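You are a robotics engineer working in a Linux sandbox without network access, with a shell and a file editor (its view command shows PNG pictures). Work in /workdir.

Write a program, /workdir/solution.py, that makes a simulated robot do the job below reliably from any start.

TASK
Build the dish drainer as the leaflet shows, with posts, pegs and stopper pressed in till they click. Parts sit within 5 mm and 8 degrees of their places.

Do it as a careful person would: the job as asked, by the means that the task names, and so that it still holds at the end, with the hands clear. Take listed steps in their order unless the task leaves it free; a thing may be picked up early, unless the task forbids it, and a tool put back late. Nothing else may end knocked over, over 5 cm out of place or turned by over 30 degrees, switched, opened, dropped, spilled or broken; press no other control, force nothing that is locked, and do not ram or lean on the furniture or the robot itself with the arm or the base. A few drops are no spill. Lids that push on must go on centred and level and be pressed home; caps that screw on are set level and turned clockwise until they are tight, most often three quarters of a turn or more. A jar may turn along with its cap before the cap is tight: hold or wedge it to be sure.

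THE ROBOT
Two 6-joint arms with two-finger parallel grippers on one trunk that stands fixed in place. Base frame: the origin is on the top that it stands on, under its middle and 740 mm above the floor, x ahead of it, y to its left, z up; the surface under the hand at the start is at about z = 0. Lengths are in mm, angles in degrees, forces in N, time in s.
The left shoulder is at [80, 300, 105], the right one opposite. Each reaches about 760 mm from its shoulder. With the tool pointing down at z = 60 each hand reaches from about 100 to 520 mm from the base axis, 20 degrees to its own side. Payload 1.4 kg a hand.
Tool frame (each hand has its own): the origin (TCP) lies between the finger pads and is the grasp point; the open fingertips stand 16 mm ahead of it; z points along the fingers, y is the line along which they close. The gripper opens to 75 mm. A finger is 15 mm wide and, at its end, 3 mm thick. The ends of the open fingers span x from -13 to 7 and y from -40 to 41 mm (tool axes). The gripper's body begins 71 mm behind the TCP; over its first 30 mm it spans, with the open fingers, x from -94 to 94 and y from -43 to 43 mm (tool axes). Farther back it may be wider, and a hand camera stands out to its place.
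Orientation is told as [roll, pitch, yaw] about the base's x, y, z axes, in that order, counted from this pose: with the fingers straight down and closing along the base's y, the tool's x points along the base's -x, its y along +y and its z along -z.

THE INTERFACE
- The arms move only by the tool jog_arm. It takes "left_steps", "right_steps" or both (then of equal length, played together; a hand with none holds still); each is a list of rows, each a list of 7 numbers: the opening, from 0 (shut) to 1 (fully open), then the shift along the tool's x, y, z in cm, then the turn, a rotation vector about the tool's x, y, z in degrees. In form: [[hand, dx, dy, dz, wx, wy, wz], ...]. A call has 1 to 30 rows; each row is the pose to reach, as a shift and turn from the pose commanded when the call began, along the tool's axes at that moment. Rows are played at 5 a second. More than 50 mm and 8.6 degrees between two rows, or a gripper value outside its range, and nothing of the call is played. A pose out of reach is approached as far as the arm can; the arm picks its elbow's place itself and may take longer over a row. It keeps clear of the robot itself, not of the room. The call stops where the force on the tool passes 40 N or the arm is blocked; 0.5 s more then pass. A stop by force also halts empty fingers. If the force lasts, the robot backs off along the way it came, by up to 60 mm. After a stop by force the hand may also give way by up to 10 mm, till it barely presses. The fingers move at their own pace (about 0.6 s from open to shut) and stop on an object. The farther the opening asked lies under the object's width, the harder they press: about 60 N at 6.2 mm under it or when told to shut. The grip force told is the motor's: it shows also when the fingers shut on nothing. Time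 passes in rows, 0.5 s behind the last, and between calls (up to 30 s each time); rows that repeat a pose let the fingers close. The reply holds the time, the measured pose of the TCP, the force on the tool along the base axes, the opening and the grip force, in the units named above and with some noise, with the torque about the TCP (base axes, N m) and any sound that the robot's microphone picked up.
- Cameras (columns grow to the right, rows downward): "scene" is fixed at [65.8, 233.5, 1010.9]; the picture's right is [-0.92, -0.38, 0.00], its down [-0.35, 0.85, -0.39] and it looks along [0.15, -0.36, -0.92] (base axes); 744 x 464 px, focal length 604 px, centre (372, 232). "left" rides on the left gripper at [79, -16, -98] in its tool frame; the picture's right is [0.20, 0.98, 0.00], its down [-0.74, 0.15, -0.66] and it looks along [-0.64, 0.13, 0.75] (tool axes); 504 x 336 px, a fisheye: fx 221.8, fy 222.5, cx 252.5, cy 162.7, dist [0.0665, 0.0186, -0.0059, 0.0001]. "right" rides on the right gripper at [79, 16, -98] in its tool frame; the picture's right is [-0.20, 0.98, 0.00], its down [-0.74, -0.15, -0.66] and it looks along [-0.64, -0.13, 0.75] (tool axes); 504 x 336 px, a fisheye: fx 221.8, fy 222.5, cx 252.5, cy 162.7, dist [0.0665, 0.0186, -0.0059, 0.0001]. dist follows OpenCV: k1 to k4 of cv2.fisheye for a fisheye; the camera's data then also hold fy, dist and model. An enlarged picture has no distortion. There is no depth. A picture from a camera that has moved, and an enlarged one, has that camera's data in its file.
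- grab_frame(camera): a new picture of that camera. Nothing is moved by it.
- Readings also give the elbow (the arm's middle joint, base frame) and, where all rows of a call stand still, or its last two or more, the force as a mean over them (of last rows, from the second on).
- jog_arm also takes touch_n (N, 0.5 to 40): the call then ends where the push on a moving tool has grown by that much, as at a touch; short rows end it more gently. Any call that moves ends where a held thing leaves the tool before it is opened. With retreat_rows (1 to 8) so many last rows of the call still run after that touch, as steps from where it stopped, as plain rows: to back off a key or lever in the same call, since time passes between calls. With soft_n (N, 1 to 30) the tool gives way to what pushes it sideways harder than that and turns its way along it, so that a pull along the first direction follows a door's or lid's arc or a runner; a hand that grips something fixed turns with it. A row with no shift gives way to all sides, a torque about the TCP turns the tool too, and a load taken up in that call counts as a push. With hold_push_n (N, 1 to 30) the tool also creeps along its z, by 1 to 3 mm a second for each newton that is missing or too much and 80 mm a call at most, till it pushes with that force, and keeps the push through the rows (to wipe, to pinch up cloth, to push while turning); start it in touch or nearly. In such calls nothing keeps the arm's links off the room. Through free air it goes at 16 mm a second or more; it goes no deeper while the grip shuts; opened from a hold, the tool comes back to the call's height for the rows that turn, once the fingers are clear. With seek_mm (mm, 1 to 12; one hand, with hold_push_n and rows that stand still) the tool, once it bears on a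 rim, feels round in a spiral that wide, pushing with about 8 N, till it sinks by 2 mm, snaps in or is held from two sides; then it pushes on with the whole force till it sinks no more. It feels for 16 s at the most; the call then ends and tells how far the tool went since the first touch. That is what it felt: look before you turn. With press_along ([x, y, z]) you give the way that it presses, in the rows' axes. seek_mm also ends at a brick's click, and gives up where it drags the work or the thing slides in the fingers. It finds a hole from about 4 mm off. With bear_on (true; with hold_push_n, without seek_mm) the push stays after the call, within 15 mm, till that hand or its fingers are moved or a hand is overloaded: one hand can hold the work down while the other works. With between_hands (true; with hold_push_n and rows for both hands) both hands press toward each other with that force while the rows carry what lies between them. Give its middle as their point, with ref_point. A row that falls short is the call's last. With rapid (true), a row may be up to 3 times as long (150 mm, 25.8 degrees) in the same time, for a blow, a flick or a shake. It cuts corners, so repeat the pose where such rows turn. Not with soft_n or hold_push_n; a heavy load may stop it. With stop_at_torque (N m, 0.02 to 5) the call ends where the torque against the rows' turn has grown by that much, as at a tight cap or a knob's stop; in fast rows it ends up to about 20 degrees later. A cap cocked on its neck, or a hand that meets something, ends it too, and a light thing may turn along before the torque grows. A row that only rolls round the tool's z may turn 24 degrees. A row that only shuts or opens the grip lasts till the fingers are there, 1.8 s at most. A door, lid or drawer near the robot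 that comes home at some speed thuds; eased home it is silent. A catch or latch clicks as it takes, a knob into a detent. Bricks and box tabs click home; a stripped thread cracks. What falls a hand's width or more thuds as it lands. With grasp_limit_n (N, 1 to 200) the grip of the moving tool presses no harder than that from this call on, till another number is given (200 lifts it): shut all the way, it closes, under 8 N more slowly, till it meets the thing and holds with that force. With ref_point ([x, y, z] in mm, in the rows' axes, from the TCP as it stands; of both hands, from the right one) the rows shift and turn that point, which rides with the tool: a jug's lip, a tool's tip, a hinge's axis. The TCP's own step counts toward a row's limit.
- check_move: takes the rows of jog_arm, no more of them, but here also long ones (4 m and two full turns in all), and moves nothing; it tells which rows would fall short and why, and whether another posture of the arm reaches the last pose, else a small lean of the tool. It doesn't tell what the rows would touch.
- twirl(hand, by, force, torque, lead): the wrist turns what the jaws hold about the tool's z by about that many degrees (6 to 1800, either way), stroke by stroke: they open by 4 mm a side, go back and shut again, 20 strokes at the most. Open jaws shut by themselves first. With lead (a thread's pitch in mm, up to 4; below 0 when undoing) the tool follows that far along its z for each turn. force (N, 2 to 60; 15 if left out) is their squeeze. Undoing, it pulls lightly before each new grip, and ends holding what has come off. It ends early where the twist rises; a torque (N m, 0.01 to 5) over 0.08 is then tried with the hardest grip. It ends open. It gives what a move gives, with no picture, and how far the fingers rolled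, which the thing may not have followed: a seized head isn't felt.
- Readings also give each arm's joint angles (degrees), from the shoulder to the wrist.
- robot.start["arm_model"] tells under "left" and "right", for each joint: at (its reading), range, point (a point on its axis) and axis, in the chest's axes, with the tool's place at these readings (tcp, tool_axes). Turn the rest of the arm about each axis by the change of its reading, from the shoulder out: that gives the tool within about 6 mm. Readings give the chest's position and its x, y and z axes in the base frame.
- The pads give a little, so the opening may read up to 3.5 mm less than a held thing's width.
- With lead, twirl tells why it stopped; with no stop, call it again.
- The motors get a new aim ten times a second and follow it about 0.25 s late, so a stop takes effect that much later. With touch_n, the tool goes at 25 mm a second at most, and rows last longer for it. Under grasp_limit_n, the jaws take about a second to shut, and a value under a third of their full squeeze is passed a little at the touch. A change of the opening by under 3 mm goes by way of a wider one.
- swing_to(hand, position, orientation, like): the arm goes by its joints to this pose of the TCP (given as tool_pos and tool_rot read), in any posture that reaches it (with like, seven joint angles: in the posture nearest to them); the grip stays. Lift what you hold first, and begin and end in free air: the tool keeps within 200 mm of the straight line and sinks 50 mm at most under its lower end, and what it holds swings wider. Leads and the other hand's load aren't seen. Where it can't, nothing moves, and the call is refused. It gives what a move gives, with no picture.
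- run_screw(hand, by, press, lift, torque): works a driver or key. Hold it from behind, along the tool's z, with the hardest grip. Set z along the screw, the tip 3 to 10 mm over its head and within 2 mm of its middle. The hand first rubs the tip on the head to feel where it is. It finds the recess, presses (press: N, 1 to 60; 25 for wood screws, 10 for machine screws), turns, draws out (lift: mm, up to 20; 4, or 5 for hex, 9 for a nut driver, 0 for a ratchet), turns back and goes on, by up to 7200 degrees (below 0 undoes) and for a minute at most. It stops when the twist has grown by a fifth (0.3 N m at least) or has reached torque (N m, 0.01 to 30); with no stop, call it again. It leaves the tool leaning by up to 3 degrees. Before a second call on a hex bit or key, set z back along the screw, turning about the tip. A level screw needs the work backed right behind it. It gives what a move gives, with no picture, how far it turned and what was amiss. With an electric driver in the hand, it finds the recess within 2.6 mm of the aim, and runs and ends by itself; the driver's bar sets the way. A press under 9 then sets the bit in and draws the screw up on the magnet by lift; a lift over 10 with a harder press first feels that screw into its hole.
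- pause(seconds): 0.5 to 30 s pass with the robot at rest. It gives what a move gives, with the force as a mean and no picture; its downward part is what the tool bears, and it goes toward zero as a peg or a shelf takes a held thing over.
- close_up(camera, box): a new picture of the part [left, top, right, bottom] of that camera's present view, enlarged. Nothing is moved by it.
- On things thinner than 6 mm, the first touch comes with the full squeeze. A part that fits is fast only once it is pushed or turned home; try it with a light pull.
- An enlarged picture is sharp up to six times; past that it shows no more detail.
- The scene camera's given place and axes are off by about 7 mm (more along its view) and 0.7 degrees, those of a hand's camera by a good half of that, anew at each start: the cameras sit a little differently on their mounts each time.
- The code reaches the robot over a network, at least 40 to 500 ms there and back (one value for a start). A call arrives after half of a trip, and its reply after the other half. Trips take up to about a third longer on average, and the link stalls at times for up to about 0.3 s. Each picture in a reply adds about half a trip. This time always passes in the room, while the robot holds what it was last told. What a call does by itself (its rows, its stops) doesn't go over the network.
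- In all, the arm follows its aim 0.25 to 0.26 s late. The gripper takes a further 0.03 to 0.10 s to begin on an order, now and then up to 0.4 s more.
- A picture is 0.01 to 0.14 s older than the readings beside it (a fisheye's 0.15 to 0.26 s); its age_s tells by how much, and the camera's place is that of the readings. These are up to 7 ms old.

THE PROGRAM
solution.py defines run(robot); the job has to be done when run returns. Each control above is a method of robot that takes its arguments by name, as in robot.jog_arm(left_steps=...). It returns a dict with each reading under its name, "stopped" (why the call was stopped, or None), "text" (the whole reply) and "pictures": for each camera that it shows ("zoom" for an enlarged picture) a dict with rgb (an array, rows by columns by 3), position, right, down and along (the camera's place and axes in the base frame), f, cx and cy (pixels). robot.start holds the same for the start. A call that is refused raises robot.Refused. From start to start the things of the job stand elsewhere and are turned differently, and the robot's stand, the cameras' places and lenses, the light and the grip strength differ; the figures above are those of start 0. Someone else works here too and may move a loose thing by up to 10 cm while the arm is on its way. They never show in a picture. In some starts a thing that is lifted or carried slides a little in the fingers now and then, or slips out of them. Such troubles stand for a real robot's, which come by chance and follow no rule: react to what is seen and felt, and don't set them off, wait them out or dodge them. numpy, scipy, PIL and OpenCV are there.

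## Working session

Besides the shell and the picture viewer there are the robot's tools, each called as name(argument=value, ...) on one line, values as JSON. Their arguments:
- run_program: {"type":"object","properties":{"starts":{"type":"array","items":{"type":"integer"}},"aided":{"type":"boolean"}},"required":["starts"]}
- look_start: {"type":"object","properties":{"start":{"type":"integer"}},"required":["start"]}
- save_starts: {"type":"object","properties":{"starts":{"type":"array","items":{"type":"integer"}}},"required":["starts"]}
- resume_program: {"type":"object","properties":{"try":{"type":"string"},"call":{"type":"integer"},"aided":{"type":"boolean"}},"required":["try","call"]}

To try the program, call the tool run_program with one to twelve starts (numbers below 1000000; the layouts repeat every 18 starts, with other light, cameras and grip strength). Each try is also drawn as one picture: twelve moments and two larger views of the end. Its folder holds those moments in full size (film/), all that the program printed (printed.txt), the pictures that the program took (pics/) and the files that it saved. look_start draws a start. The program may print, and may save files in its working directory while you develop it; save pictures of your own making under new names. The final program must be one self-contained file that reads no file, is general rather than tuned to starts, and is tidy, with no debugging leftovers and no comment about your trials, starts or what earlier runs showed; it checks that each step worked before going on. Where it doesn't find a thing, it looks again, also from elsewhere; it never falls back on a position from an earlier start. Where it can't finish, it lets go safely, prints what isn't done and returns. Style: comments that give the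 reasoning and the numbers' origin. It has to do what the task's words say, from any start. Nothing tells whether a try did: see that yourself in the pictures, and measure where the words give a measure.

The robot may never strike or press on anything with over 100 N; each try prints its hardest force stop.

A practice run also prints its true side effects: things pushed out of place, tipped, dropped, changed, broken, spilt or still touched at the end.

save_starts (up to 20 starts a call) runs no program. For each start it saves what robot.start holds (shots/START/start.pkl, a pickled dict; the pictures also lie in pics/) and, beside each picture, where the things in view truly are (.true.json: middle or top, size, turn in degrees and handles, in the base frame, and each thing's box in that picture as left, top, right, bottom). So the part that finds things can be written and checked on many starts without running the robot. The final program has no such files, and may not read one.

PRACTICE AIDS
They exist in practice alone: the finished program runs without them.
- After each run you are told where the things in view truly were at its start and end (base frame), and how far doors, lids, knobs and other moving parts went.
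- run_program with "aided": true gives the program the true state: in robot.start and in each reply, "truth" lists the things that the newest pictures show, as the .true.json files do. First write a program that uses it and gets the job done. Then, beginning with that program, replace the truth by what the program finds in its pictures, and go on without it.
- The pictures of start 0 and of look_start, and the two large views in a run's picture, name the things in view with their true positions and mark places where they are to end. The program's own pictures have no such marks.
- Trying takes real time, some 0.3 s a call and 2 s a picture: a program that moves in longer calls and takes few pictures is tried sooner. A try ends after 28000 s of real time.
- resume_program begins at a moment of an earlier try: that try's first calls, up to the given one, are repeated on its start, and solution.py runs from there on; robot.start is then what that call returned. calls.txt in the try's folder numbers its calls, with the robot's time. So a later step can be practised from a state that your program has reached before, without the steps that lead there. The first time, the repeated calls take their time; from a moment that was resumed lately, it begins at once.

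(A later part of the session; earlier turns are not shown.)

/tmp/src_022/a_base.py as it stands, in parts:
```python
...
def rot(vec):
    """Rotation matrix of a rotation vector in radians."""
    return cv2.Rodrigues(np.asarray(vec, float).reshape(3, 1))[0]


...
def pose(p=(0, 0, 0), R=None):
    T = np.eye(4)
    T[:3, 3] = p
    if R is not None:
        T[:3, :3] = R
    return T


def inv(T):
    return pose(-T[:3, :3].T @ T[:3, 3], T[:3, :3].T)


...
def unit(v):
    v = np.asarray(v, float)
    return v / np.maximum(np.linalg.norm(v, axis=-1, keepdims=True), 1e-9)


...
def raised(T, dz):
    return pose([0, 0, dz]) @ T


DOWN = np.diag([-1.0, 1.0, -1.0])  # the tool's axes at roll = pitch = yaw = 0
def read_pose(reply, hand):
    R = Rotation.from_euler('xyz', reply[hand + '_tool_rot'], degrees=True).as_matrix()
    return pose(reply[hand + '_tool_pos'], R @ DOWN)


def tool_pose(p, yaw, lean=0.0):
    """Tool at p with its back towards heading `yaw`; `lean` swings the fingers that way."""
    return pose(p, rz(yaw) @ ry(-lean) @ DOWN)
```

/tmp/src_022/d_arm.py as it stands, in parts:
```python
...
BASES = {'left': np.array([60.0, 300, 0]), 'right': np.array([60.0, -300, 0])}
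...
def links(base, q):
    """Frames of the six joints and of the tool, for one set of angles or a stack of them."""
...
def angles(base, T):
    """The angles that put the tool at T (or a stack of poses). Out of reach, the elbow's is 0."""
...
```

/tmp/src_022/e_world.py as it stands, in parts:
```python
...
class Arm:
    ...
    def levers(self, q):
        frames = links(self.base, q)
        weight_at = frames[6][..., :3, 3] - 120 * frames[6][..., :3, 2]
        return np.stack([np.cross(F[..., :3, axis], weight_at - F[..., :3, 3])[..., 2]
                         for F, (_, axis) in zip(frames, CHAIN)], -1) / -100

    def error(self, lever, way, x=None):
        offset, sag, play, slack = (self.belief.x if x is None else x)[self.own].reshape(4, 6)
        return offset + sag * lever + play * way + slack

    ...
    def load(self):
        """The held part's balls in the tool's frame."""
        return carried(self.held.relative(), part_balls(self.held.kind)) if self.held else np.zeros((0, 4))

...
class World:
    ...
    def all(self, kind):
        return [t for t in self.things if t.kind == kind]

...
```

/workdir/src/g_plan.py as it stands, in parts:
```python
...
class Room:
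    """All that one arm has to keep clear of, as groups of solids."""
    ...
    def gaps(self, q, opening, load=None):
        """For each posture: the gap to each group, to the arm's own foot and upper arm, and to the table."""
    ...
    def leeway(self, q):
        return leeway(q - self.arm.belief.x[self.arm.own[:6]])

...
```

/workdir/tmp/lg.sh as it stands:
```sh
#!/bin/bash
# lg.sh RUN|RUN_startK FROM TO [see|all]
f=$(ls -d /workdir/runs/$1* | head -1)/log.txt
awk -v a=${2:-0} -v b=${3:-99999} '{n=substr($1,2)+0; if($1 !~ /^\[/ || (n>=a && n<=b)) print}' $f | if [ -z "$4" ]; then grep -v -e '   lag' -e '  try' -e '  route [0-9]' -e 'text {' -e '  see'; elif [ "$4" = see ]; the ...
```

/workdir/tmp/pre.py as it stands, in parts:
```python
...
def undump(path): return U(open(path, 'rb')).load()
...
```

View /workdir/runs/023_start24/film.png

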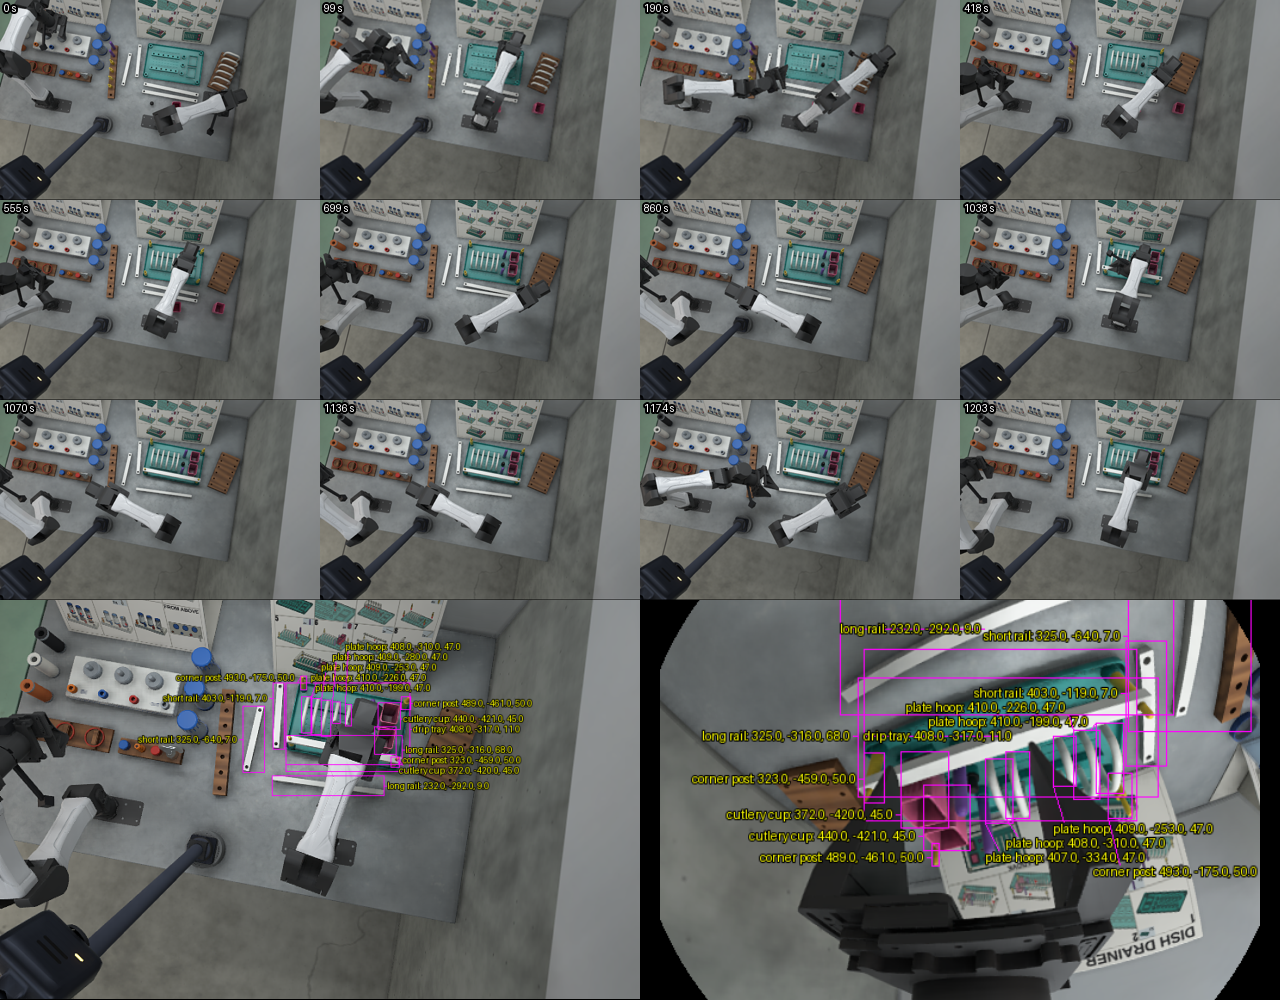

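```bash
cd /workdir && cat tmp/sheet.py; ls runs/023_start24/st | grep fit | tr '\n' ' ' | cut -c 700-; python3 - <<'EOF'
import cv2, numpy as np
ims=[cv2.resize(cv2.imread('runs/023_start24/st/fit%04d.jpg'%n),(900,600)) for n in (300,311,355,365)]
cv2.imwrite('tmp/a.png',np.vstack([np.hstack(ims[:2]),np.hstack(ims[2:])]))
EOF
```

```text
import cv2,glob,numpy as np,sys
# sheet.py RUN [cols] [first] [last] [width]
run=glob.glob('/workdir/runs/%s*'%sys.argv[1])[0]; a=[int(v) for v in sys.argv[2:]]+[3,0,99999,660][len(sys.argv)-2:]
fs=[f for f in sorted(glob.glob(run+'/st/fit*.jpg')) if a[1]<=int(f[-8:-4])<=a[2]]
W=a[3];H=W*2//3;ims=[]
for f in fs:
    i=cv2.imread(f); s=min(W/i.shape[1],H/i.shape[0]); i=cv2.resize(i,None,fx=s,fy=s,interpolation=cv2.INTER_AREA)
    o=np.zeros((H,W,3),np.uint8); o[:i.shape[0],:i.shape[1]]=i[:H,:W]; cv2.putText(o,f[-8:-4],(4,18),0,0.6,(0,255,255),2); ims.append(o)
while len(ims)%a[0]: ims.append(ims[0]*0)
cv2.imwrite('/workdir/tmp/a.png',np.vstack([np.hstack(ims[i:i+a[0]]) for i in range(0,len(ims),a[0])]))
print(len(fs))
0193.jpg fit0199.jpg fit0201.jpg fit0206.jpg fit0208.jpg fit0213.jpg fit0215.jpg fit0220.jpg fit0222.jpg fit0228.jpg fit0230.jpg fit0232.jpg fit0234.jpg fit0240.jpg fit0242.jpg fit0248.jpg fit0250.jpg fit0256.jpg fit0258.jpg fit0263.jpg fit0265.jpg fit0267.jpg fit0271.jpg fit0274.jpg fit0276.jpg fit0281.jpg fit0282.jpg fit0285.jpg fit0290.jpg fit0292.jpg fit0297.jpg fit0298.jpg fit0300.jpg fit0309.jpg fit0311.jpg fit0313.jpg fit0320.jpg fit0327.jpg fit0329.jpg fit0333.jpg fit0335.jpg fit0337.jpg fit0340.jpg fit0343.jpg fit0345.jpg fit0349.jpg fit0352.jpg fit0355.jpg fit0363.jpg fit0365.jpg fit0367.jpg fit0376.jpg fit0378.jpg fit0385.jpg fit0392.jpg fit0395.jpg fit0397.jpg fit0399.jpg fit0401.jpg fit0404.jpg fit0408.jpg fit0410.jpg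 fit0412.jpg fit0422.jpg fit0428.jpg fit0430.jpg fit0432.jpg fit0441.jpg fit0443.jpg fit0445.jpg fit0453.jpg fit0455.jpg fit0456.jpg fit0457.jpg fit0459.jpg fit0461.jpg fit0462.jpg fit0464.jpg fit0466.jpg fit0468.jpg fit0469.jpg fit0473.jpg fit0476.jpg fit0477.jpg fit0483.jpg fit0485.jpg fit0486.jpg fit0490.jpg fit0492.jpg fit0494.jpg fit0507.jpg fit0516.jpg fit0519.jpg fit0521.jpg fit0528.jpg fit0535.jpg fit0542.jpg fit0548.jpg fit0553.jpg fit0555.jpg 
```

View /workdir/tmp/a.png

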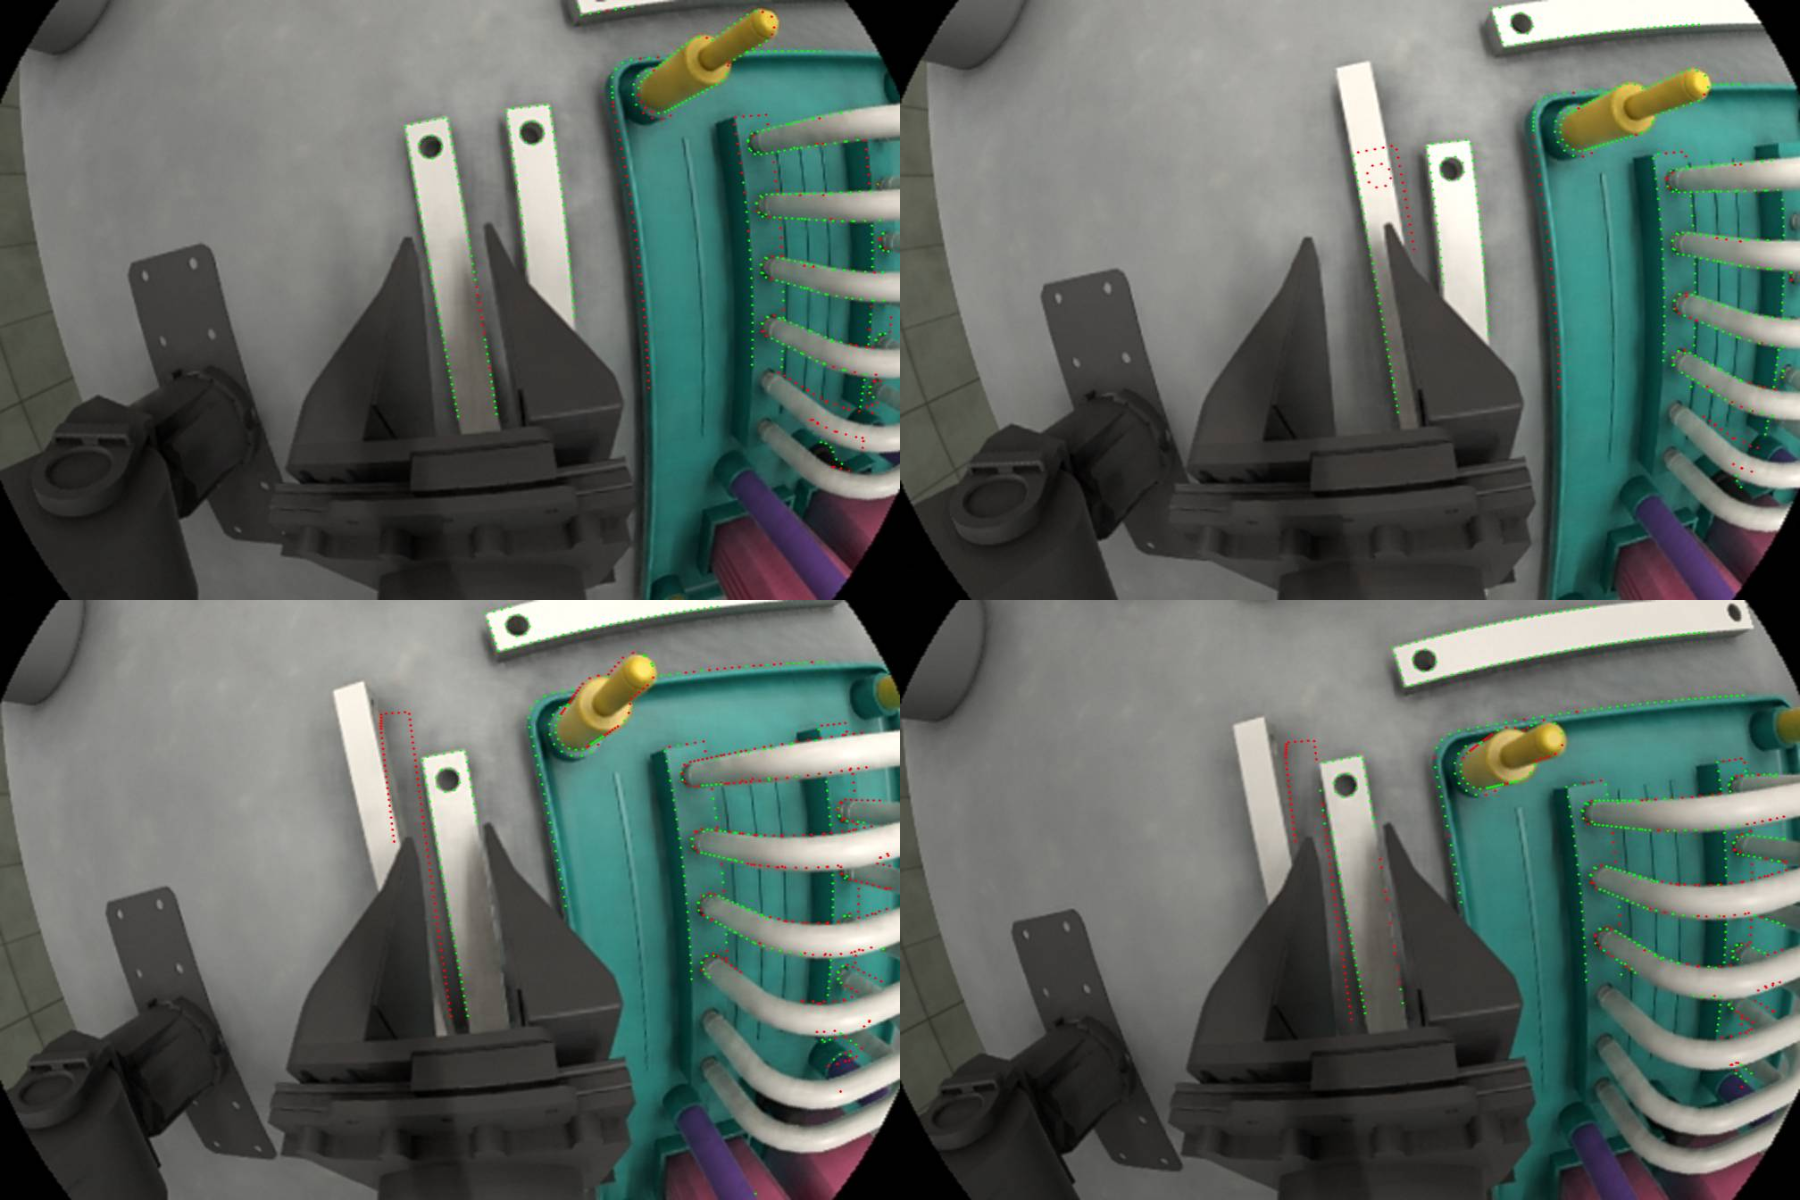

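```bash
cd /workdir && cat > tmp/w3.py <<'EOF'
exec(open('/workdir/tmp/pre.py').read())
np.set_printoptions(precision=1,suppress=True,linewidth=200)
log=lambda *a:None
run,name,mark,kind=sys.argv[1:5]; calls=list(map(int,sys.argv[5:]))
d=glob.glob('/workdir/runs/'+run+'*')[0]
rec=pickle.load(open(d+'/rec.pkl','rb')); job=undump(d+'/st/job%04d.pkl'%int(mark)); w=job.world; arm=w.arms[name]
cmd=None
for n,k,a,r,t in rec:
    if k=='swing_to' and a['hand']==name: cmd=pose(a['position'],Rotation.from_euler('xyz',a['orientation'],degrees=True).as_matrix()@DOWN)
    if k=='jog_arm' and name+'_steps' in a and cmd is not None:
        P=[cmd@pose(np.array(s[1:4])*10,rot(np.radians(s[4:]))) for s in a[name+'_steps']]; cmd=P[-1]
        if n in calls:
            def true(T): q=angles(arm.base,T); return links(arm.base,q+arm.error(arm.levers(q),0))[6],q
            part=min([p for p in w.all(kind) if p.known],key=lambda p:np.linalg.norm((inv(p.pose())@true(cmd)[0])[1,3]))
            print('call',n)
            for T in P+[read_pose(r,name)]:
                X,q=true(T); print((inv(part.pose())@X@pose((0,0,16)))[:3,3],np.degrees(q))
            print(r[name+'_ft_force'],r[name+'_wrist_torque'],r[name+'_joint angles'])
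EOF
python3 tmp/w3.py 023_start24 right 302 'long rail' 301 302; python3 tmp/w3.py 023_start24 right 356 'long rail' 356;  python3 tmp/w3.py 023_start24 right 369 'long rail' 368 369
```

```text
call 301
[104.8   0.3  28. ] [-16.3 -11.4 131.4  71.6 -27.2  72.7]
[104.8   0.3  28. ] [-16.3 -11.4 131.4  71.6 -27.2  72.7]
[110.2  -0.5  23.9] [-15.1 -11.  132.6  69.3 -28.3  74. ]
[114.   -0.6  18.1] [-14.  -10.4 133.9  67.  -28.6  75.3]
[117.5  -0.5  12.1] [-12.9  -9.9 135.   64.6 -28.7  76.6]
[121.   -0.4   6. ] [-11.7  -9.2 136.2  62.2 -28.9  77.9]
[121.   -0.4   6. ] [-11.7  -9.2 136.2  62.2 -28.9  77.9]
[121.   -0.4   6. ] [-11.7  -9.2 136.2  62.2 -28.9  77.9]
[121.   -0.4   6. ] [-11.7  -9.2 136.2  62.2 -28.9  77.9]
[121.   -0.4   6. ] [-11.7  -9.2 136.2  62.2 -28.9  77.9]
[122.6  -0.6   8.5] [-11.5  -9.5 136.   62.6 -29.3  77.8]
[-0.7, -1.0, 1.1] [0.02, 0.02, 0.04] [-11.5, -9.5, 0.0, 149.7, 48.9, 60.7, 77.8]
call 302
[115.2  -0.   16.1] [-13.4 -10.4 134.2  66.3 -28.4  75.2]
[109.6   0.4  23.3] [-15.1 -11.  132.6  69.4 -27.9  73.3]
[103.4   1.1  30.1] [-16.7 -11.5 131.   72.4 -27.1  71.5]
[103.4   1.1  30.1] [-16.7 -11.5 131.   72.4 -27.1  71.5]
[109.   -0.2  22.8] [-15.3 -10.8 132.6  69.3 -28.   73.7]
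[112.8  -0.3  17.1] [-14.2 -10.3 133.9  67.  -28.3  74.9]
[116.3  -0.2  11. ] [-13.1  -9.7 135.   64.6 -28.4  76.2]
[119.8  -0.1   5. ] [-11.9  -9.  136.2  62.1 -28.6  77.6]
[119.8  -0.1   5. ] [-11.9  -9.  136.2  62.1 -28.6  77.6]
[119.8  -0.1   5. ] [-11.9  -9.  136.2  62.1 -28.6  77.6]
[119.8  -0.1   5. ] [-11.9  -9.  136.2  62.1 -28.6  77.6]
[119.8  -0.1   5. ] [-11.9  -9.  136.2  62.1 -28.6  77.6]
[131.    1.3  19.7] [-12.2  -9.1 135.7  64.4 -33.6  76.2]
[-2.1, -4.6, 13.9] [-0.05, -0.16, -0.02] [-12.2, -9.2, 0.0, 149.4, 50.8, 56.4, 76.3]
call 356
[117.5   0.1  27.9] [-10.1  -4.7 125.6  66.4 -28.2  81.2]
[117.5   0.1  27.9] [-10.1  -4.7 125.6  66.4 -28.2  81.2]
[123.7  -0.5  24.4] [ -9.1  -4.1 126.7  64.2 -29.4  82.3]
[127.9  -0.6  19. ] [ -8.2  -3.5 127.8  62.  -29.8  83.4]
[131.4  -0.5  13. ] [ -7.2  -2.8 128.8  59.7 -29.9  84.5]
[134.9  -0.5   6.9] [ -6.2  -2.1 129.8  57.4 -29.9  85.6]
[134.9  -0.5   6.9] [ -6.2  -2.1 129.8  57.4 -29.9  85.6]
[134.9  -0.5   6.9] [ -6.2  -2.1 129.8  57.4 -29.9  85.6]
[134.9  -0.5   6.9] [ -6.2  -2.1 129.8  57.4 -29.9  85.6]
[134.9  -0.5   6.9] [ -6.2  -2.1 129.8  57.4 -29.9  85.6]
[140.8  -3.5  14.6] [ -6.2  -2.6 129.8  56.9 -32.6  85.3]
[1.0, -0.8, 4.8] [0.02, -0.07, 0.03] [-6.2, -2.6, 0.0, 143.5, 43.3, 57.4, 85.3]
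call 368
[136.6  -0.5  32.9] [ -2.6  -6.5 127.2  62.5 -30.8  89.3]
[136.6  -0.5  32.9] [ -2.6  -6.5 127.2  62.5 -30.8  89.3]
[137.1  -0.3  23.8] [ -1.6  -5.8 128.2  60.3 -29.5  90.4]
[139.5  -0.3  16.8] [ -0.6  -5.1 129.2  58.  -29.1  91.6]
[143.   -0.3  10.7] [  0.3  -4.2 130.2  55.6 -29.1  92.7]
[146.5  -0.3   4.7] [  1.3  -3.4 131.1  53.2 -29.1  93.9]
[146.5  -0.3   4.7] [  1.3  -3.4 131.1  53.2 -29.1  93.9]
[146.5  -0.3   4.7] [  1.3  -3.4 131.1  53.2 -29.1  93.9]
[146.5  -0.3   4.7] [  1.3  -3.4 131.1  53.2 -29.1  93.9]
[146.5  -0.3   4.7] [  1.3  -3.4 131.1  53.2 -29.1  93.9]
[149.7  -3.1   8.8] [  1.1  -3.5 131.3  52.3 -30.8  93.6]
[3.6, -0.8, 5.9] [-0.6, 0.19, 0.19] [1.1, -3.5, 0.0, 145.0, 38.6, 59.2, 93.5]
call 369
[142.3  -2.7  16.3] [ -0.5  -4.8 129.8  56.1 -30.   91.2]
[136.9  -1.5  23.4] [ -1.7  -5.8 128.4  59.6 -29.6  89.6]
[135.6  -0.5  34.6] [ -2.9  -6.7 126.9  63.  -30.8  88.1]
[135.6  -0.5  34.6] [ -2.9  -6.7 126.9  63.  -30.8  88.1]
[137.2  -0.1  23.8] [ -1.6  -5.8 128.2  60.3 -29.5  90.4]
[139.6  -0.1  16.8] [ -0.6  -5.1 129.2  58.  -29.1  91.6]
[143.1  -0.1  10.7] [  0.4  -4.3 130.2  55.6 -29.1  92.7]
[146.6  -0.1   4.7] [  1.3  -3.4 131.1  53.3 -29.1  93.8]
[146.6  -0.1   4.7] [  1.3  -3.4 131.1  53.3 -29.1  93.8]
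[146.6  -0.1   4.7] [  1.3  -3.4 131.1  53.3 -29.1  93.8]
[146.6  -0.1   4.7] [  1.3  -3.4 131.1  53.3 -29.1  93.8]
[146.6  -0.1   4.7] [  1.3  -3.4 131.1  53.3 -29.1  93.8]
[157.5   0.9  19.6] [  1.   -3.9 130.9  54.  -34.4  92.6]
[-0.8, -4.9, 13.8] [-0.1, -0.16, -0.04] [1.0, -3.8, 0.0, 144.6, 40.3, 55.6, 92.5]
```

```bash
cd /workdir; tmp/lg.sh 023_start24 314 352 all | grep -v -e lag -e route | cut -c1-200 | head -90; python3 tmp/sheet.py 023_start24 4 320 352 480
```

```text
[327 1119]   see scene tray 0.68 599 [-1.2  -0.11  0.56  0.07 -0.01  0.08] [ 406.1  -323.19   -0.45] True
[327 1119]   see scene holder 1.0 118 [ 0.65 -0.19 -0.17  0.01 -0.01  0.04] [312.     8.43   0.31] True
[327 1119]   see scene rack 0.99 141 [ 0.06 -0.16 -0.07  0.01 -0.03  0.05] [ 399.49 -607.06    0.26] True
[327 1119]   see scene long rail 1.0 89 [ 0.06  0.04 -0.05 -0.    0.   -0.  ] [ 261.88 -332.01   -0.25] True
[327 1119]   see scene short rail 1.0 59 [-0.    0.05 -0.09  0.   -0.   -0.  ] [335.46 -69.59  -0.05] True
[327 1119]   see scene short rail 1.0 58 [-0.03 -0.01 -0.05 -0.    0.01 -0.  ] [ 393.86 -126.28   -0.21] True
[327 1122]   try long rail [ 237. -294.    0.] [0. 0. 1.] -> [ 240.07 -294.04    0.19] [0. 0. 1.] 90 0.63 40 1.0 False
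[327 1122]   try long rail [ 233. -294.    9.] [ 1. -0.  0.] -> [ 233.16 -294.07    7.77] [ 1. -0.  0.] 90 0.88 52 1.0 False
[327 1122]   try long rail [ 247. -294.    9.] [-1.  0.  0.] -> [ 247.25 -294.01    7.43] [-1.  0. -0.] -90 0.77 97 1.0 False
[327 1122]   try long rail [ 233. -138.    9.] [ 1. -0.  0.] -> [ 232.79 -144.08    8.69] [1. 0. 0.] 90 0.52 40 1.0 False
[327 1122]   try long rail [ 247. -138.    9.] [-1.  0.  0.] -> [ 247.37 -157.63    8.87] [-1.  0. -0.] -90 0.46 60 1.0 False
[327 1122]   try long rail [ 238.71 -329.91   -0.1 ] [ 0. -0.  1.] -> [ 259.81 -331.85    3.36] [ 0.1  -0.1   0.99] 88 1.0 89 0.8 False
[327 1123]   try long rail [ 235.01 -294.2    14.  ] [0. 0. 1.] -> [ 231.16 -293.14   10.24] [0.44 0.09 0.9 ] 89 0.83 59 0.8 False
[327 1123]   try long rail [ 237.97 -140.08   14.  ] [0. 0. 1.] -> [ 231.41 -143.8    10.62] [ 0.43 -0.04  0.9 ] 90 0.49 39 0.8 False
[327 1123]   try long rail [ 231.06 -294.2    22.89] [ 1. -0.  0.] -> [ 229.57 -292.48   19.19] [ 1.   -0.02  0.04] 89 1.0 62 0.8 False
[327 1123]   try long rail [ 244.89 -294.2    22.89] [-1.  0.  0.] -> [ 244.58 -292.98   19.76] [-0.99  0.   -0.15] -91 0.88 109 0.8 False
[327 1123]   try long rail [ 231.06 -140.08   22.89] [ 1. -0.  0.] -> [ 230.93 -149.77   18.86] [ 0.99 -0.02  0.11] 86 0.59 70 0.8 False
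[327 1123]   try long rail [ 244.89 -140.08   22.89] [-1.  0.  0.] -> [ 244.46 -141.17   22.47] [-0.99  0.   -0.15] -90 0.56 64 0.8 False
[327 1123]  look at [ 234.22 -292.52   16.5 ] ['long rail']
[329 1133]   see left tray 0.64 370 [ 1.8  -1.97  0.84 -0.04 -0.07 -0.16] [ 406.07 -323.22   -0.45] True
[329 1133]   see left rack 0.77 85 [-0.04 -0.11 -0.23 -0.02  0.09 -0.01] [ 399.73 -606.82    0.25] True
[329 1133]   see left long rail 0.96 116 [-0.12 -0.19  0.12  0.06  0.04  0.05] [ 261.92 -331.9    -0.24] True
[329 1133]   see left short rail 1.0 61 [-0.08  0.03 -0.09 -0.    0.    0.03] [ 393.74 -126.04   -0.23] True
[329 1135]   try long rail [ 238.71 -329.91   -0.1 ] [ 0. -0.  1.] -> [ 242.   -328.54    0.25] [ 0.01 -0.07  1.  ] 93 0.8 55 0.8 False
[329 1136]  look at [ 242.08 -329.06    7.23] ['long rail']
[333 1147]   see right tray 0.69 506 [-0.93  0.13  0.64  0.09  0.12  0.08] [ 405.93 -323.18   -0.37] True
[333 1147]   see right rack 0.85 64 [-0.15 -0.37 -0.28  0.01  0.01  0.04] [ 399.62 -606.82    0.22] True
[333 1147]   see right long rail 0.99 126 [ 0.   -0.13 -0.03  0.04 -0.01 -0.02] [ 261.85 -331.96   -0.24] True
[333 1147]   see right short rail 1.0 42 [ 0.09 -0.11  0.09  0.   -0.    0.02] [335.28 -69.48  -0.05] True
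[333 1147]   see right short rail 1.0 78 [-0.05  0.09 -0.04 -0.01  0.04  0.01] [ 393.71 -126.15   -0.23] True
[333 1151]   try long rail [ 238.71 -329.91   -0.1 ] [ 0. -0.  1.] -> [ 238.35 -330.02   -3.18] [0.27 0.06 0.96] 88 0.89 68 0.8 False
[333 1151]  look at [ 342. -339.   10.] ['long rail']
[335 1159]   see right tray 0.7 589 [ 1.16  0.58  0.28  0.04 -0.03 -0.27] [ 405.91 -323.36   -0.34] True
[335 1159]   see right long rail 1.0 96 [ 0.06  0.32  0.1   0.   -0.03  0.02] [ 261.85 -331.96   -0.22] True
[335 1162]   try long rail [ 237. -300.    0.] [0. 0. 1.] -> [ 239.71 -299.97    4.2 ] [0. 0. 1.] 90 0.96 74 1.0 False
[335 1162]   try long rail [ 240. -456.    0.] [0. 0. 1.] -> [ 239.18 -455.98    2.4 ] [ 0. -0.  1.] 90 0.62 35 1.0 False
[335 1162]   try long rail [ 227. -261.    9.] [ 1. -0.  0.] -> [ 225.05 -261.      9.19] [ 1.  0. -0.] 90 0.49 80 1.0 False
[335 1163]   try long rail [ 241. -261.    9.] [-1.  0.  0.] -> [ 243.34 -261.01    5.65] [-1.   -0.    0.01] -90 0.97 70 1.0 False
[335 1163]   try long rail [ 238.71 -329.91   -0.1 ] [ 0. -0.  1.] -> [ 239.77 -329.89   -4.7 ] [-0.39 -0.01  0.92] 90 1.0 79 0.8 False
[335 1163]   try long rail [ 241.21 -299.4    14.  ] [0. 0. 1.] -> [ 244.39 -299.36    8.11] [-0.44 -0.01  0.9 ] 90 1.0 80 0.8 False
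[335 1163]   try long rail [ 292.48 -364.92   14.  ] [0. 0. 1.] -> [ 266.01 -351.      9.83] [-0.22 -0.09  0.97] 86 0.9 94 0.8 False
[335 1164]   try long rail [ 244.06 -447.52   14.  ] [0. 0. 1.] -> [ 243.4  -447.52   13.96] [-0.01  0.01  1.  ] 90 0.6 34 0.8 False
[335 1164]   try long rail [ 231.71 -262.37   22.55] [ 1. -0.  0.] -> [ 230.83 -262.33   19.61] [ 0.94  0.   -0.35] 90 0.95 123 0.8 False
[335 1164]   try long rail [ 245.   -262.37   22.55] [-1.  0.  0.] -> [ 246.28 -261.62   23.15] [-0.97  0.    0.23] -90 0.96 129 0.8 False
[335 1165]  look at [ 239.74 -299.97   11.2 ] ['long rail']
[337 1174]   see right tray 0.64 445 [-0.44 -0.15  0.06 -0.    0.04  0.17] [ 405.99 -323.47   -0.37] True
[337 1174]   see right long rail 1.0 111 [-0.13 -0.14  0.02  0.04  0.03  0.01] [ 261.85 -332.02   -0.22] True
[337 1174]   see right short rail 1.0 60 [ 0.13 -0.1  -0.02  0.01 -0.02  0.02] [335.3  -69.5   -0.06] True
[337 1174]   see right short rail 1.0 80 [-0.02  0.01 -0.09 -0.01  0.03  0.01] [ 393.73 -126.19   -0.25] True
[337 1177]   try long rail [ 240. -279.    0.] [0. 0. 1.] -> [ 240.47 -293.96    2.87] [0. 0. 1.] 90 0.8 68 1.0 False
[337 1177]   try long rail [ 237. -117.    0.] [0. 0. 1.] -> [ 236.91 -125.57   -0.  ] [0. 0. 1.] 92 0.43 22 1.0 False
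[337 1177]   try long rail [ 233.   -275.76    9.  ] [ 1.   -0.03  0.  ] -> [ 239.84 -275.77   10.18] [ 1. -0.  0.] 90 0.81 64 1.0 False
[337 1177]   try long rail [ 247.   -276.24    9.  ] [-1.    0.03  0.  ] -> [ 252.46 -285.7    12.74] [-1.  0.  0.] -90 0.61 131 1.0 False
[337 1177]   try long rail [ 238.71 -329.91   -0.1 ] [ 0. -0.  1.] -> [ 239.74 -324.66   -8.13] [ 0.34 -0.1   0.93] 94 0.86 77 0.8 False
[337 1177]   try long rail [ 232.63 -276.34   14.  ] [0. 0. 1.] -> [ 229.93 -277.71   10.9 ] [0.33 0.05 0.94] 88 0.94 90 0.8 False
[337 1178]   try long rail [ 215.68 -174.66   14.  ] [0. 0. 1.] -> [ 225.07 -174.84   18.29] [0.4  0.18 0.9 ] 82 0.86 66 0.8 False
[337 1178]   try long rail [ 229.8  -123.82   14.  ] [0. 0. 1.] -> [ 229.62 -126.16   11.25] [ 0.35 -0.03  0.94] 91 0.83 52 0.8 False
[337 1178]   try long rail [ 226.04 -273.29   22.47] [ 1.   -0.03  0.  ] -> [ 234.31 -271.95    1.98] [ 0.99 -0.12  0.  ] 83 0.97 87 0.8 False
[337 1178]   try long rail [ 239.21 -273.75   22.47] [-1.    0.03  0.  ] -> [ 244.09 -275.04   28.66] [-0.99 -0.    0.15] -90 0.91 191 0.8 False
[337 1179]  look at [ 232.26 -277.34   17.49] ['long rail']
[340 1192]   see left tray 0.64 378 [ 1.27 -1.48  1.15  0.02 -0.14 -0.18] [ 405.99 -323.46   -0.33] True
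[340 1192]   see left holder 1.0 75 [ 0.78 -0.19 -0.11  0.01  0.01 -0.02] [312.09   8.44   0.31] True
[340 1192]   see left rack 0.81 80 [0.12 0.07 0.09 0.01 0.01 0.  ] [ 399.55 -606.94    0.25] True
[340 1192]   see left long rail 0.97 111 [-0.07 -0.18  0.13  0.04  0.03  0.03] [ 261.85 -332.1    -0.21] True
[340 1192]   see left short rail 1.0 26 [-0.02  0.05 -0.03  0.    0.    0.01] [335.33 -69.56  -0.05] True
[340 1192]   see left short rail 1.0 38 [-0.03 -0.01 -0.07 -0.    0.02 -0.  ] [ 393.73 -126.25   -0.25] True
[340 1195]   try long rail [ 238.71 -329.91   -0.1 ] [ 0. -0.  1.] -> [ 241.92 -328.45   -0.03] [ 0.01 -0.08  1.  ] 92 0.79 52 0.8 False
[340 1196]  look at [ 342. -243.   10.] ['long rail']
[343 1207]   see right tray 0.68 607 [-0.65  0.28  0.02 -0.    0.14  0.03] [ 405.96 -323.53   -0.33] True
[343 1207]   see right long rail 1.0 80 [-0.11 -0.02 -0.05 -0.01  0.01  0.06] [ 261.84 -332.11   -0.21] True
[343 1207]   see right short rail 1.0 54 [-0.13  0.09 -0.08 -0.01  0.02  0.02] [ 393.71 -126.26   -0.26] True
[343 1211]   try long rail [ 240. -126.    0.] [0. 0. 1.] -> [ 239.11 -127.04    0.12] [-0.  0.  1.] 90 0.41 23 1.0 False
[343 1211]   try long rail [ 230. -270.    9.] [ 1. -0.  0.] -> [ 227.82 -270.01    7.9 ] [ 1.  0. -0.] 90 0.5 101 1.0 False
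[343 1211]   try long rail [ 244. -270.    9.] [-1.  0.  0.] -> [ 242.84 -270.04    4.54] [-1.   -0.01  0.01] -89 0.48 49 1.0 False
[343 1212]   try long rail [ 238.71 -329.91   -0.1 ] [ 0. -0.  1.] -> [ 242.17 -328.7    -6.22] [-0.47  0.01  0.88] 90 0.91 93 0.8 False
[343 1212]   try long rail [ 239.28 -279.26   14.  ] [0. 0. 1.] -> [ 245.   -279.17    6.67] [-0.52 -0.    0.85] 90 1.0 101 0.8 False
[343 1212]   try long rail [ 242.14 -130.82   14.  ] [0. 0. 1.] -> [ 244.72 -130.93    8.09] [-0.48 -0.09  0.87] 89 0.85 51 0.8 False
[343 1212]   try long rail [ 232.62 -267.84   22.56] [ 1. -0.  0.] -> [ 231.38 -267.83   21.11] [ 0.98  0.   -0.2 ] 90 0.99 155 0.8 False
[343 1213]   try long rail [ 245.94 -267.84   22.56] [-1.  0.  0.] -> [ 245.56 -267.85   23.57] [-0.99  0.    0.12] -90 1.0 104 0.8 False
[343 1213]  look at [ 241.35 -279.19   12.64] ['long rail']
[345 1224]   see left tray 0.66 372 [-0.87  1.12  0.02 -0.09 -0.1   0.2 ] [ 405.96 -323.62   -0.31] True
[345 1224]   see left rack 0.75 76 [ 0.13 -0.01 -0.37 -0.03  0.09 -0.02] [ 399.53 -606.98    0.22] True
[345 1224]   see left long rail 0.93 114 [-0.08 -0.11  0.02  0.04  0.01  0.02] [ 261.85 -332.15   -0.21] True
[345 1224]   see left short rail 1.0 69 [-0.09  0.01 -0.16 -0.    0.02  0.01] [ 393.73 -126.31   -0.27] True
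[345 1226]   try long rail [ 238.71 -329.91   -0.1 ] [ 0. -0.  1.] -> [ 241.99 -328.75    0.64] [ 0.   -0.06  1.  ] 92 0.8 56 0.8 False
[345 1227]  look at [ 242.01 -329.2     7.62] ['long rail']
[349 1241]   see left rack 0.8 59 [-0.19  0.3   0.99  0.07  0.08 -0.01] [ 399.51 -607.02    0.23] True
[349 1241]   see left long rail 1.0 125 [ 0.13 -0.58 -0.25 -0.11 -0.04 -0.14] [ 261.85 -332.21   -0.22] True
[349 1241]   see left short rail 1.0 37 [-0.28  0.34 -0.22  0.01  0.02  0.  ] [335.39 -69.63  -0.05] True
[349 1243]   try long rail [ 237. -297.    0.] [0. 0. 1.] -> [ 239.01 -295.76    1.9 ] [0. 0. 1.] 90 0.7 85 1.0 False
11
```

View /workdir/tmp/a.png

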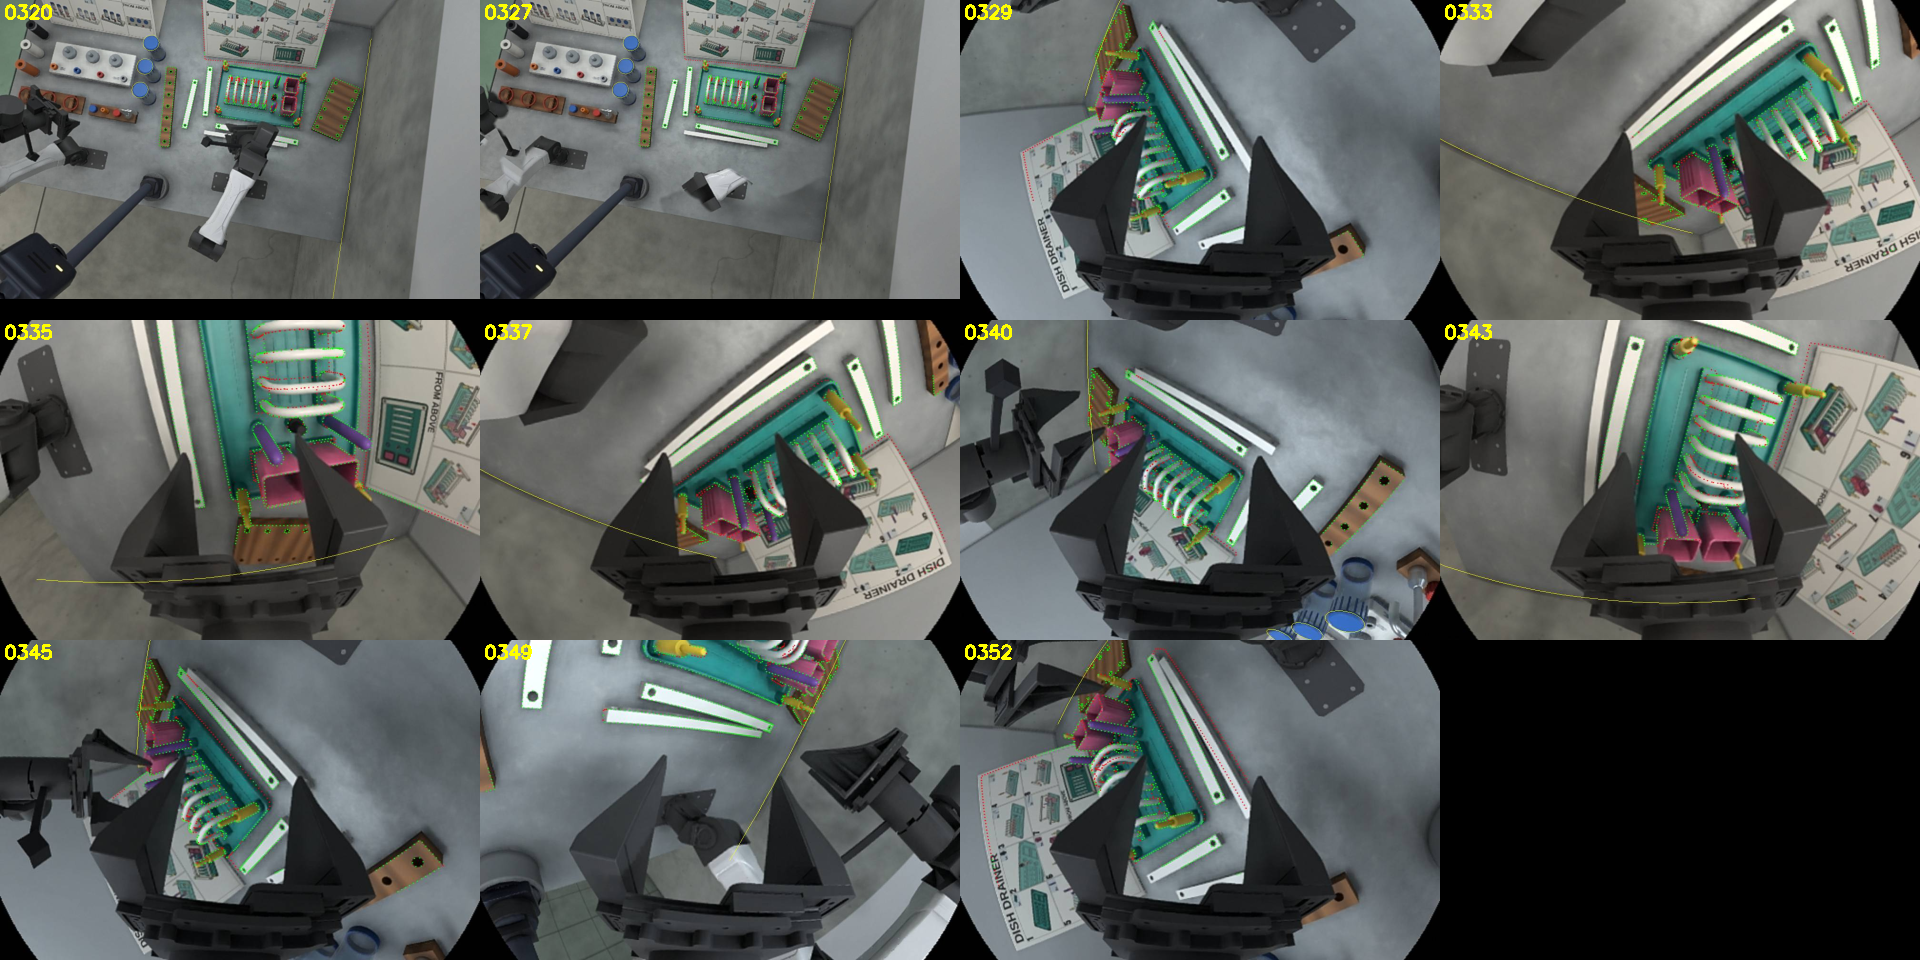

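```bash
cd /workdir && cat > tmp/w4.py <<'EOF'
exec(open('/workdir/tmp/pre.py').read())
np.set_printoptions(precision=1,suppress=True,linewidth=200)
log=lambda *a:None
job=undump(sys.argv[1]); w=job.world; part=w.all('stopper')[0]; T=part.pose(); print(T[:3,3], np.array(w.jars), [p.pose()[:2,3] for p in w.all('post')+w.all('peg')])
rng=np.random.default_rng(0)
def best(but):
  for arm in w.arms.values():
    room=Room(w,arm,[part]+but,other_arm=False); n=6000
    P=np.c_[rng.uniform(0,360,n),rng.uniform(-40,60,n),rng.uniform(42,48,n),rng.uniform(-2,3,n)]
    def score(P):
        at=np.array([T@tool_pose((0,0,h),s,l)@pose((x,0,0)) for s,l,h,x in P])
        q=angles(arm.base,np.array([at,at@pose((0,0,-15)),at@pose((0,0,-30)),raised(at,22)]))
        lee=room.leeway(q).min(0); ok=np.flatnonzero(lee>2); s=np.full(len(P),-99.0)
        if len(ok): s[ok]=np.minimum(room.gaps(q[:3,ok].reshape(-1,6),21).min(1).reshape(3,-1).min(0),room.gaps(q[3,ok],14).min(1))
        return s,lee
    s,lee=score(P)
    for it in range(3):
        k=np.argsort(-s)[:30]; P=np.repeat(P[k],30,0)+rng.normal(size=(900,4))*[3,2,1,1]*0.6**it; P[:,2]=np.clip(P[:,2],38,48); P[:,3]=np.clip(P[:,3],-2,3); s,lee=score(P)
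    k=s.argmax(); print([b.kind for b in but],arm.name,P[k],round(s[k],1),round(lee[k],1),flush=True)
best([])
for b in w.all('post')[2:]+w.all('peg'): best([b])
best([w.all('post')[3],w.all('peg')[0]])
EOF
python3 tmp/w4.py runs/023_start19/st/job0046.pkl
```

```text
[420.1 236.3  -0. ] [[483.7 292.7 105. ]
 [312.6 290.5 105. ]
 [396.9 289.9 105. ]] [array([269.9, 189.9]), array([313.9, 189.8]), array([357.9, 189.8]), array([401.9, 189.7]), array([445.9, 189.7]), array([489.9, 189.6])]
[] left [300.6  -1.2  47.7  -2. ] 1.5 16.7
[] right [58.6 46.3 46.9 -2. ] -0.1 3.8
['post'] left [300.4  -1.2  48.   -1.9] 1.7 16.7
['post'] right [58.7 46.1 47.3 -1.6] -0.2 2.7
['post'] left [224.  -13.3  47.5  -2. ] 5.7 2.3
['post'] right [50.4 50.9 47.8  0.5] 4.0 23.5
['peg'] left [316.    4.1  48.   -2. ] 9.1 21.8
['peg'] right [66.2 46.4 48.   0.3] 5.0 4.2
['peg'] left [301.2  -2.7  47.9   2.6] 2.0 15.6
['peg'] right [58.8 46.  45.7 -1.9] -0.2 2.8
['post', 'peg'] left [267.9 -13.6  48.   -2. ] 13.8 16.6
['post', 'peg'] right [87.5 51.2 48.   3. ] 7.5 3.0
```

```bash
cd /workdir && cat > tmp/w5.py <<'EOF'
exec(open('/workdir/tmp/pre.py').read())
np.set_printoptions(precision=2,suppress=True,linewidth=200)
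rows=[];A=[];B=[]
for d in sorted(glob.glob('/workdir/runs/02[1-9]*')):
  rec=pickle.load(open(d+'/rec.pkl','rb')); cmd={}; last={}
  for n,k,a,r,t in rec:
    if k=='swing_to': cmd[a['hand']]=pose(a['position'],Rotation.from_euler('xyz',a['orientation'],degrees=True).as_matrix()@DOWN)
    for name in BASES:
      if k=='jog_arm' and name+'_steps' in a and name in cmd:
        s=a[name+'_steps'][-1]; cmd[name]=cmd[name]@pose(np.array(s[1:4])*10,rot(np.radians(s[4:])))
        T=read_pose(r,name)
        if a.get('hold_push_n',0)>=20 and 'seek_mm' not in a:
            rad=unit(np.r_[(T[:3,3]-BASES[name])[:2],0]); F=np.array(r[name+'_ft_force']); q=angles(BASES[name],T); L=links(BASES[name],q)
            arm=T[:3,3]-L[3][:3,3]; lean=math.degrees(math.atan2(arm@rad,-arm[2]))
            q0=angles(BASES[name],last[name]); dp=np.degrees(q[1:4].sum()-q0[1:4].sum())
            rows.append((lean,a['hold_push_n'],F[2],F@rad,F@np.cross([0,0,1],rad),(T[:3,3]-last[name][:3,3])@rad,T[2,3]-last[name][2,3],dp,np.degrees(q[4]),'snap' in r['text']))
        if 'hold_push_n' not in a: last[name]=T
print(np.array(sorted(rows)))
EOF
python3 tmp/w5.py
```

```text
[[ -3.31  20.    21.4   -1.04  -1.41  -1.13 -18.8    0.03   0.88   1.  ]
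 [  6.4   20.    22.6   -2.92  -0.52  -1.08 -20.6    0.03   1.85   1.  ]
 [  6.58  20.    22.5   -1.91   0.5    3.31 -19.    -0.57  -3.38   1.  ]
 [  6.66  20.    17.8   -2.3   -0.36   0.35 -20.9   -0.5    1.07   1.  ]
 [  7.59  20.    22.1   -2.91   0.16  -1.18 -19.5   -0.29   1.34   1.  ]
 [  8.12  20.    22.5   -2.78   0.26  -1.69 -19.4   -0.29   2.45   1.  ]
 [  8.47  20.    23.6   -2.99  -1.46  -0.88 -19.3   -0.32   0.46   1.  ]
 [ 16.34  20.    22.5   -4.27  -2.2   -0.84 -21.    -0.11  -1.76   1.  ]
 [ 17.87  20.    23.9   -6.4   -0.    -0.01 -22.2   -0.4    0.6    1.  ]
 [ 18.27  20.    19.2   -3.38   0.07  -0.42 -22.6   -1.     1.19   1.  ]
 [ 24.05  20.    18.3   -4.63  -0.12   1.83 -21.1   -1.73   8.99   1.  ]
 [ 24.14  20.    21.9  -11.04   0.55   0.43 -21.4   -0.47   9.92   1.  ]
 [ 25.61  20.    19.6   -6.11  -0.76  -1.06 -24.2   -1.14  -5.95   1.  ]
 [ 28.04  20.    19.5   -4.82   0.45   1.62 -23.4   -1.49   1.49   1.  ]
 [ 30.28  20.    18.9   -7.73   0.06  11.28 -20.5   -3.28   3.75   1.  ]
 [ 31.9   20.    15.1   -3.01  -1.05   5.64 -19.1   -3.     2.79   1.  ]
 [ 32.24  20.    14.1   -5.7   -0.83   3.64 -19.1   -2.2   -3.68   1.  ]
 [ 34.36  20.    15.6   -5.82   0.03  11.8  -19.5   -3.46  -6.6    1.  ]
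 [ 40.45  20.    14.2   -6.09  -0.36  16.15 -22.3   -4.8    5.74   1.  ]
 [ 45.22  20.    15.5   -7.49   0.15  11.89 -17.8   -4.4    5.43   1.  ]]
```

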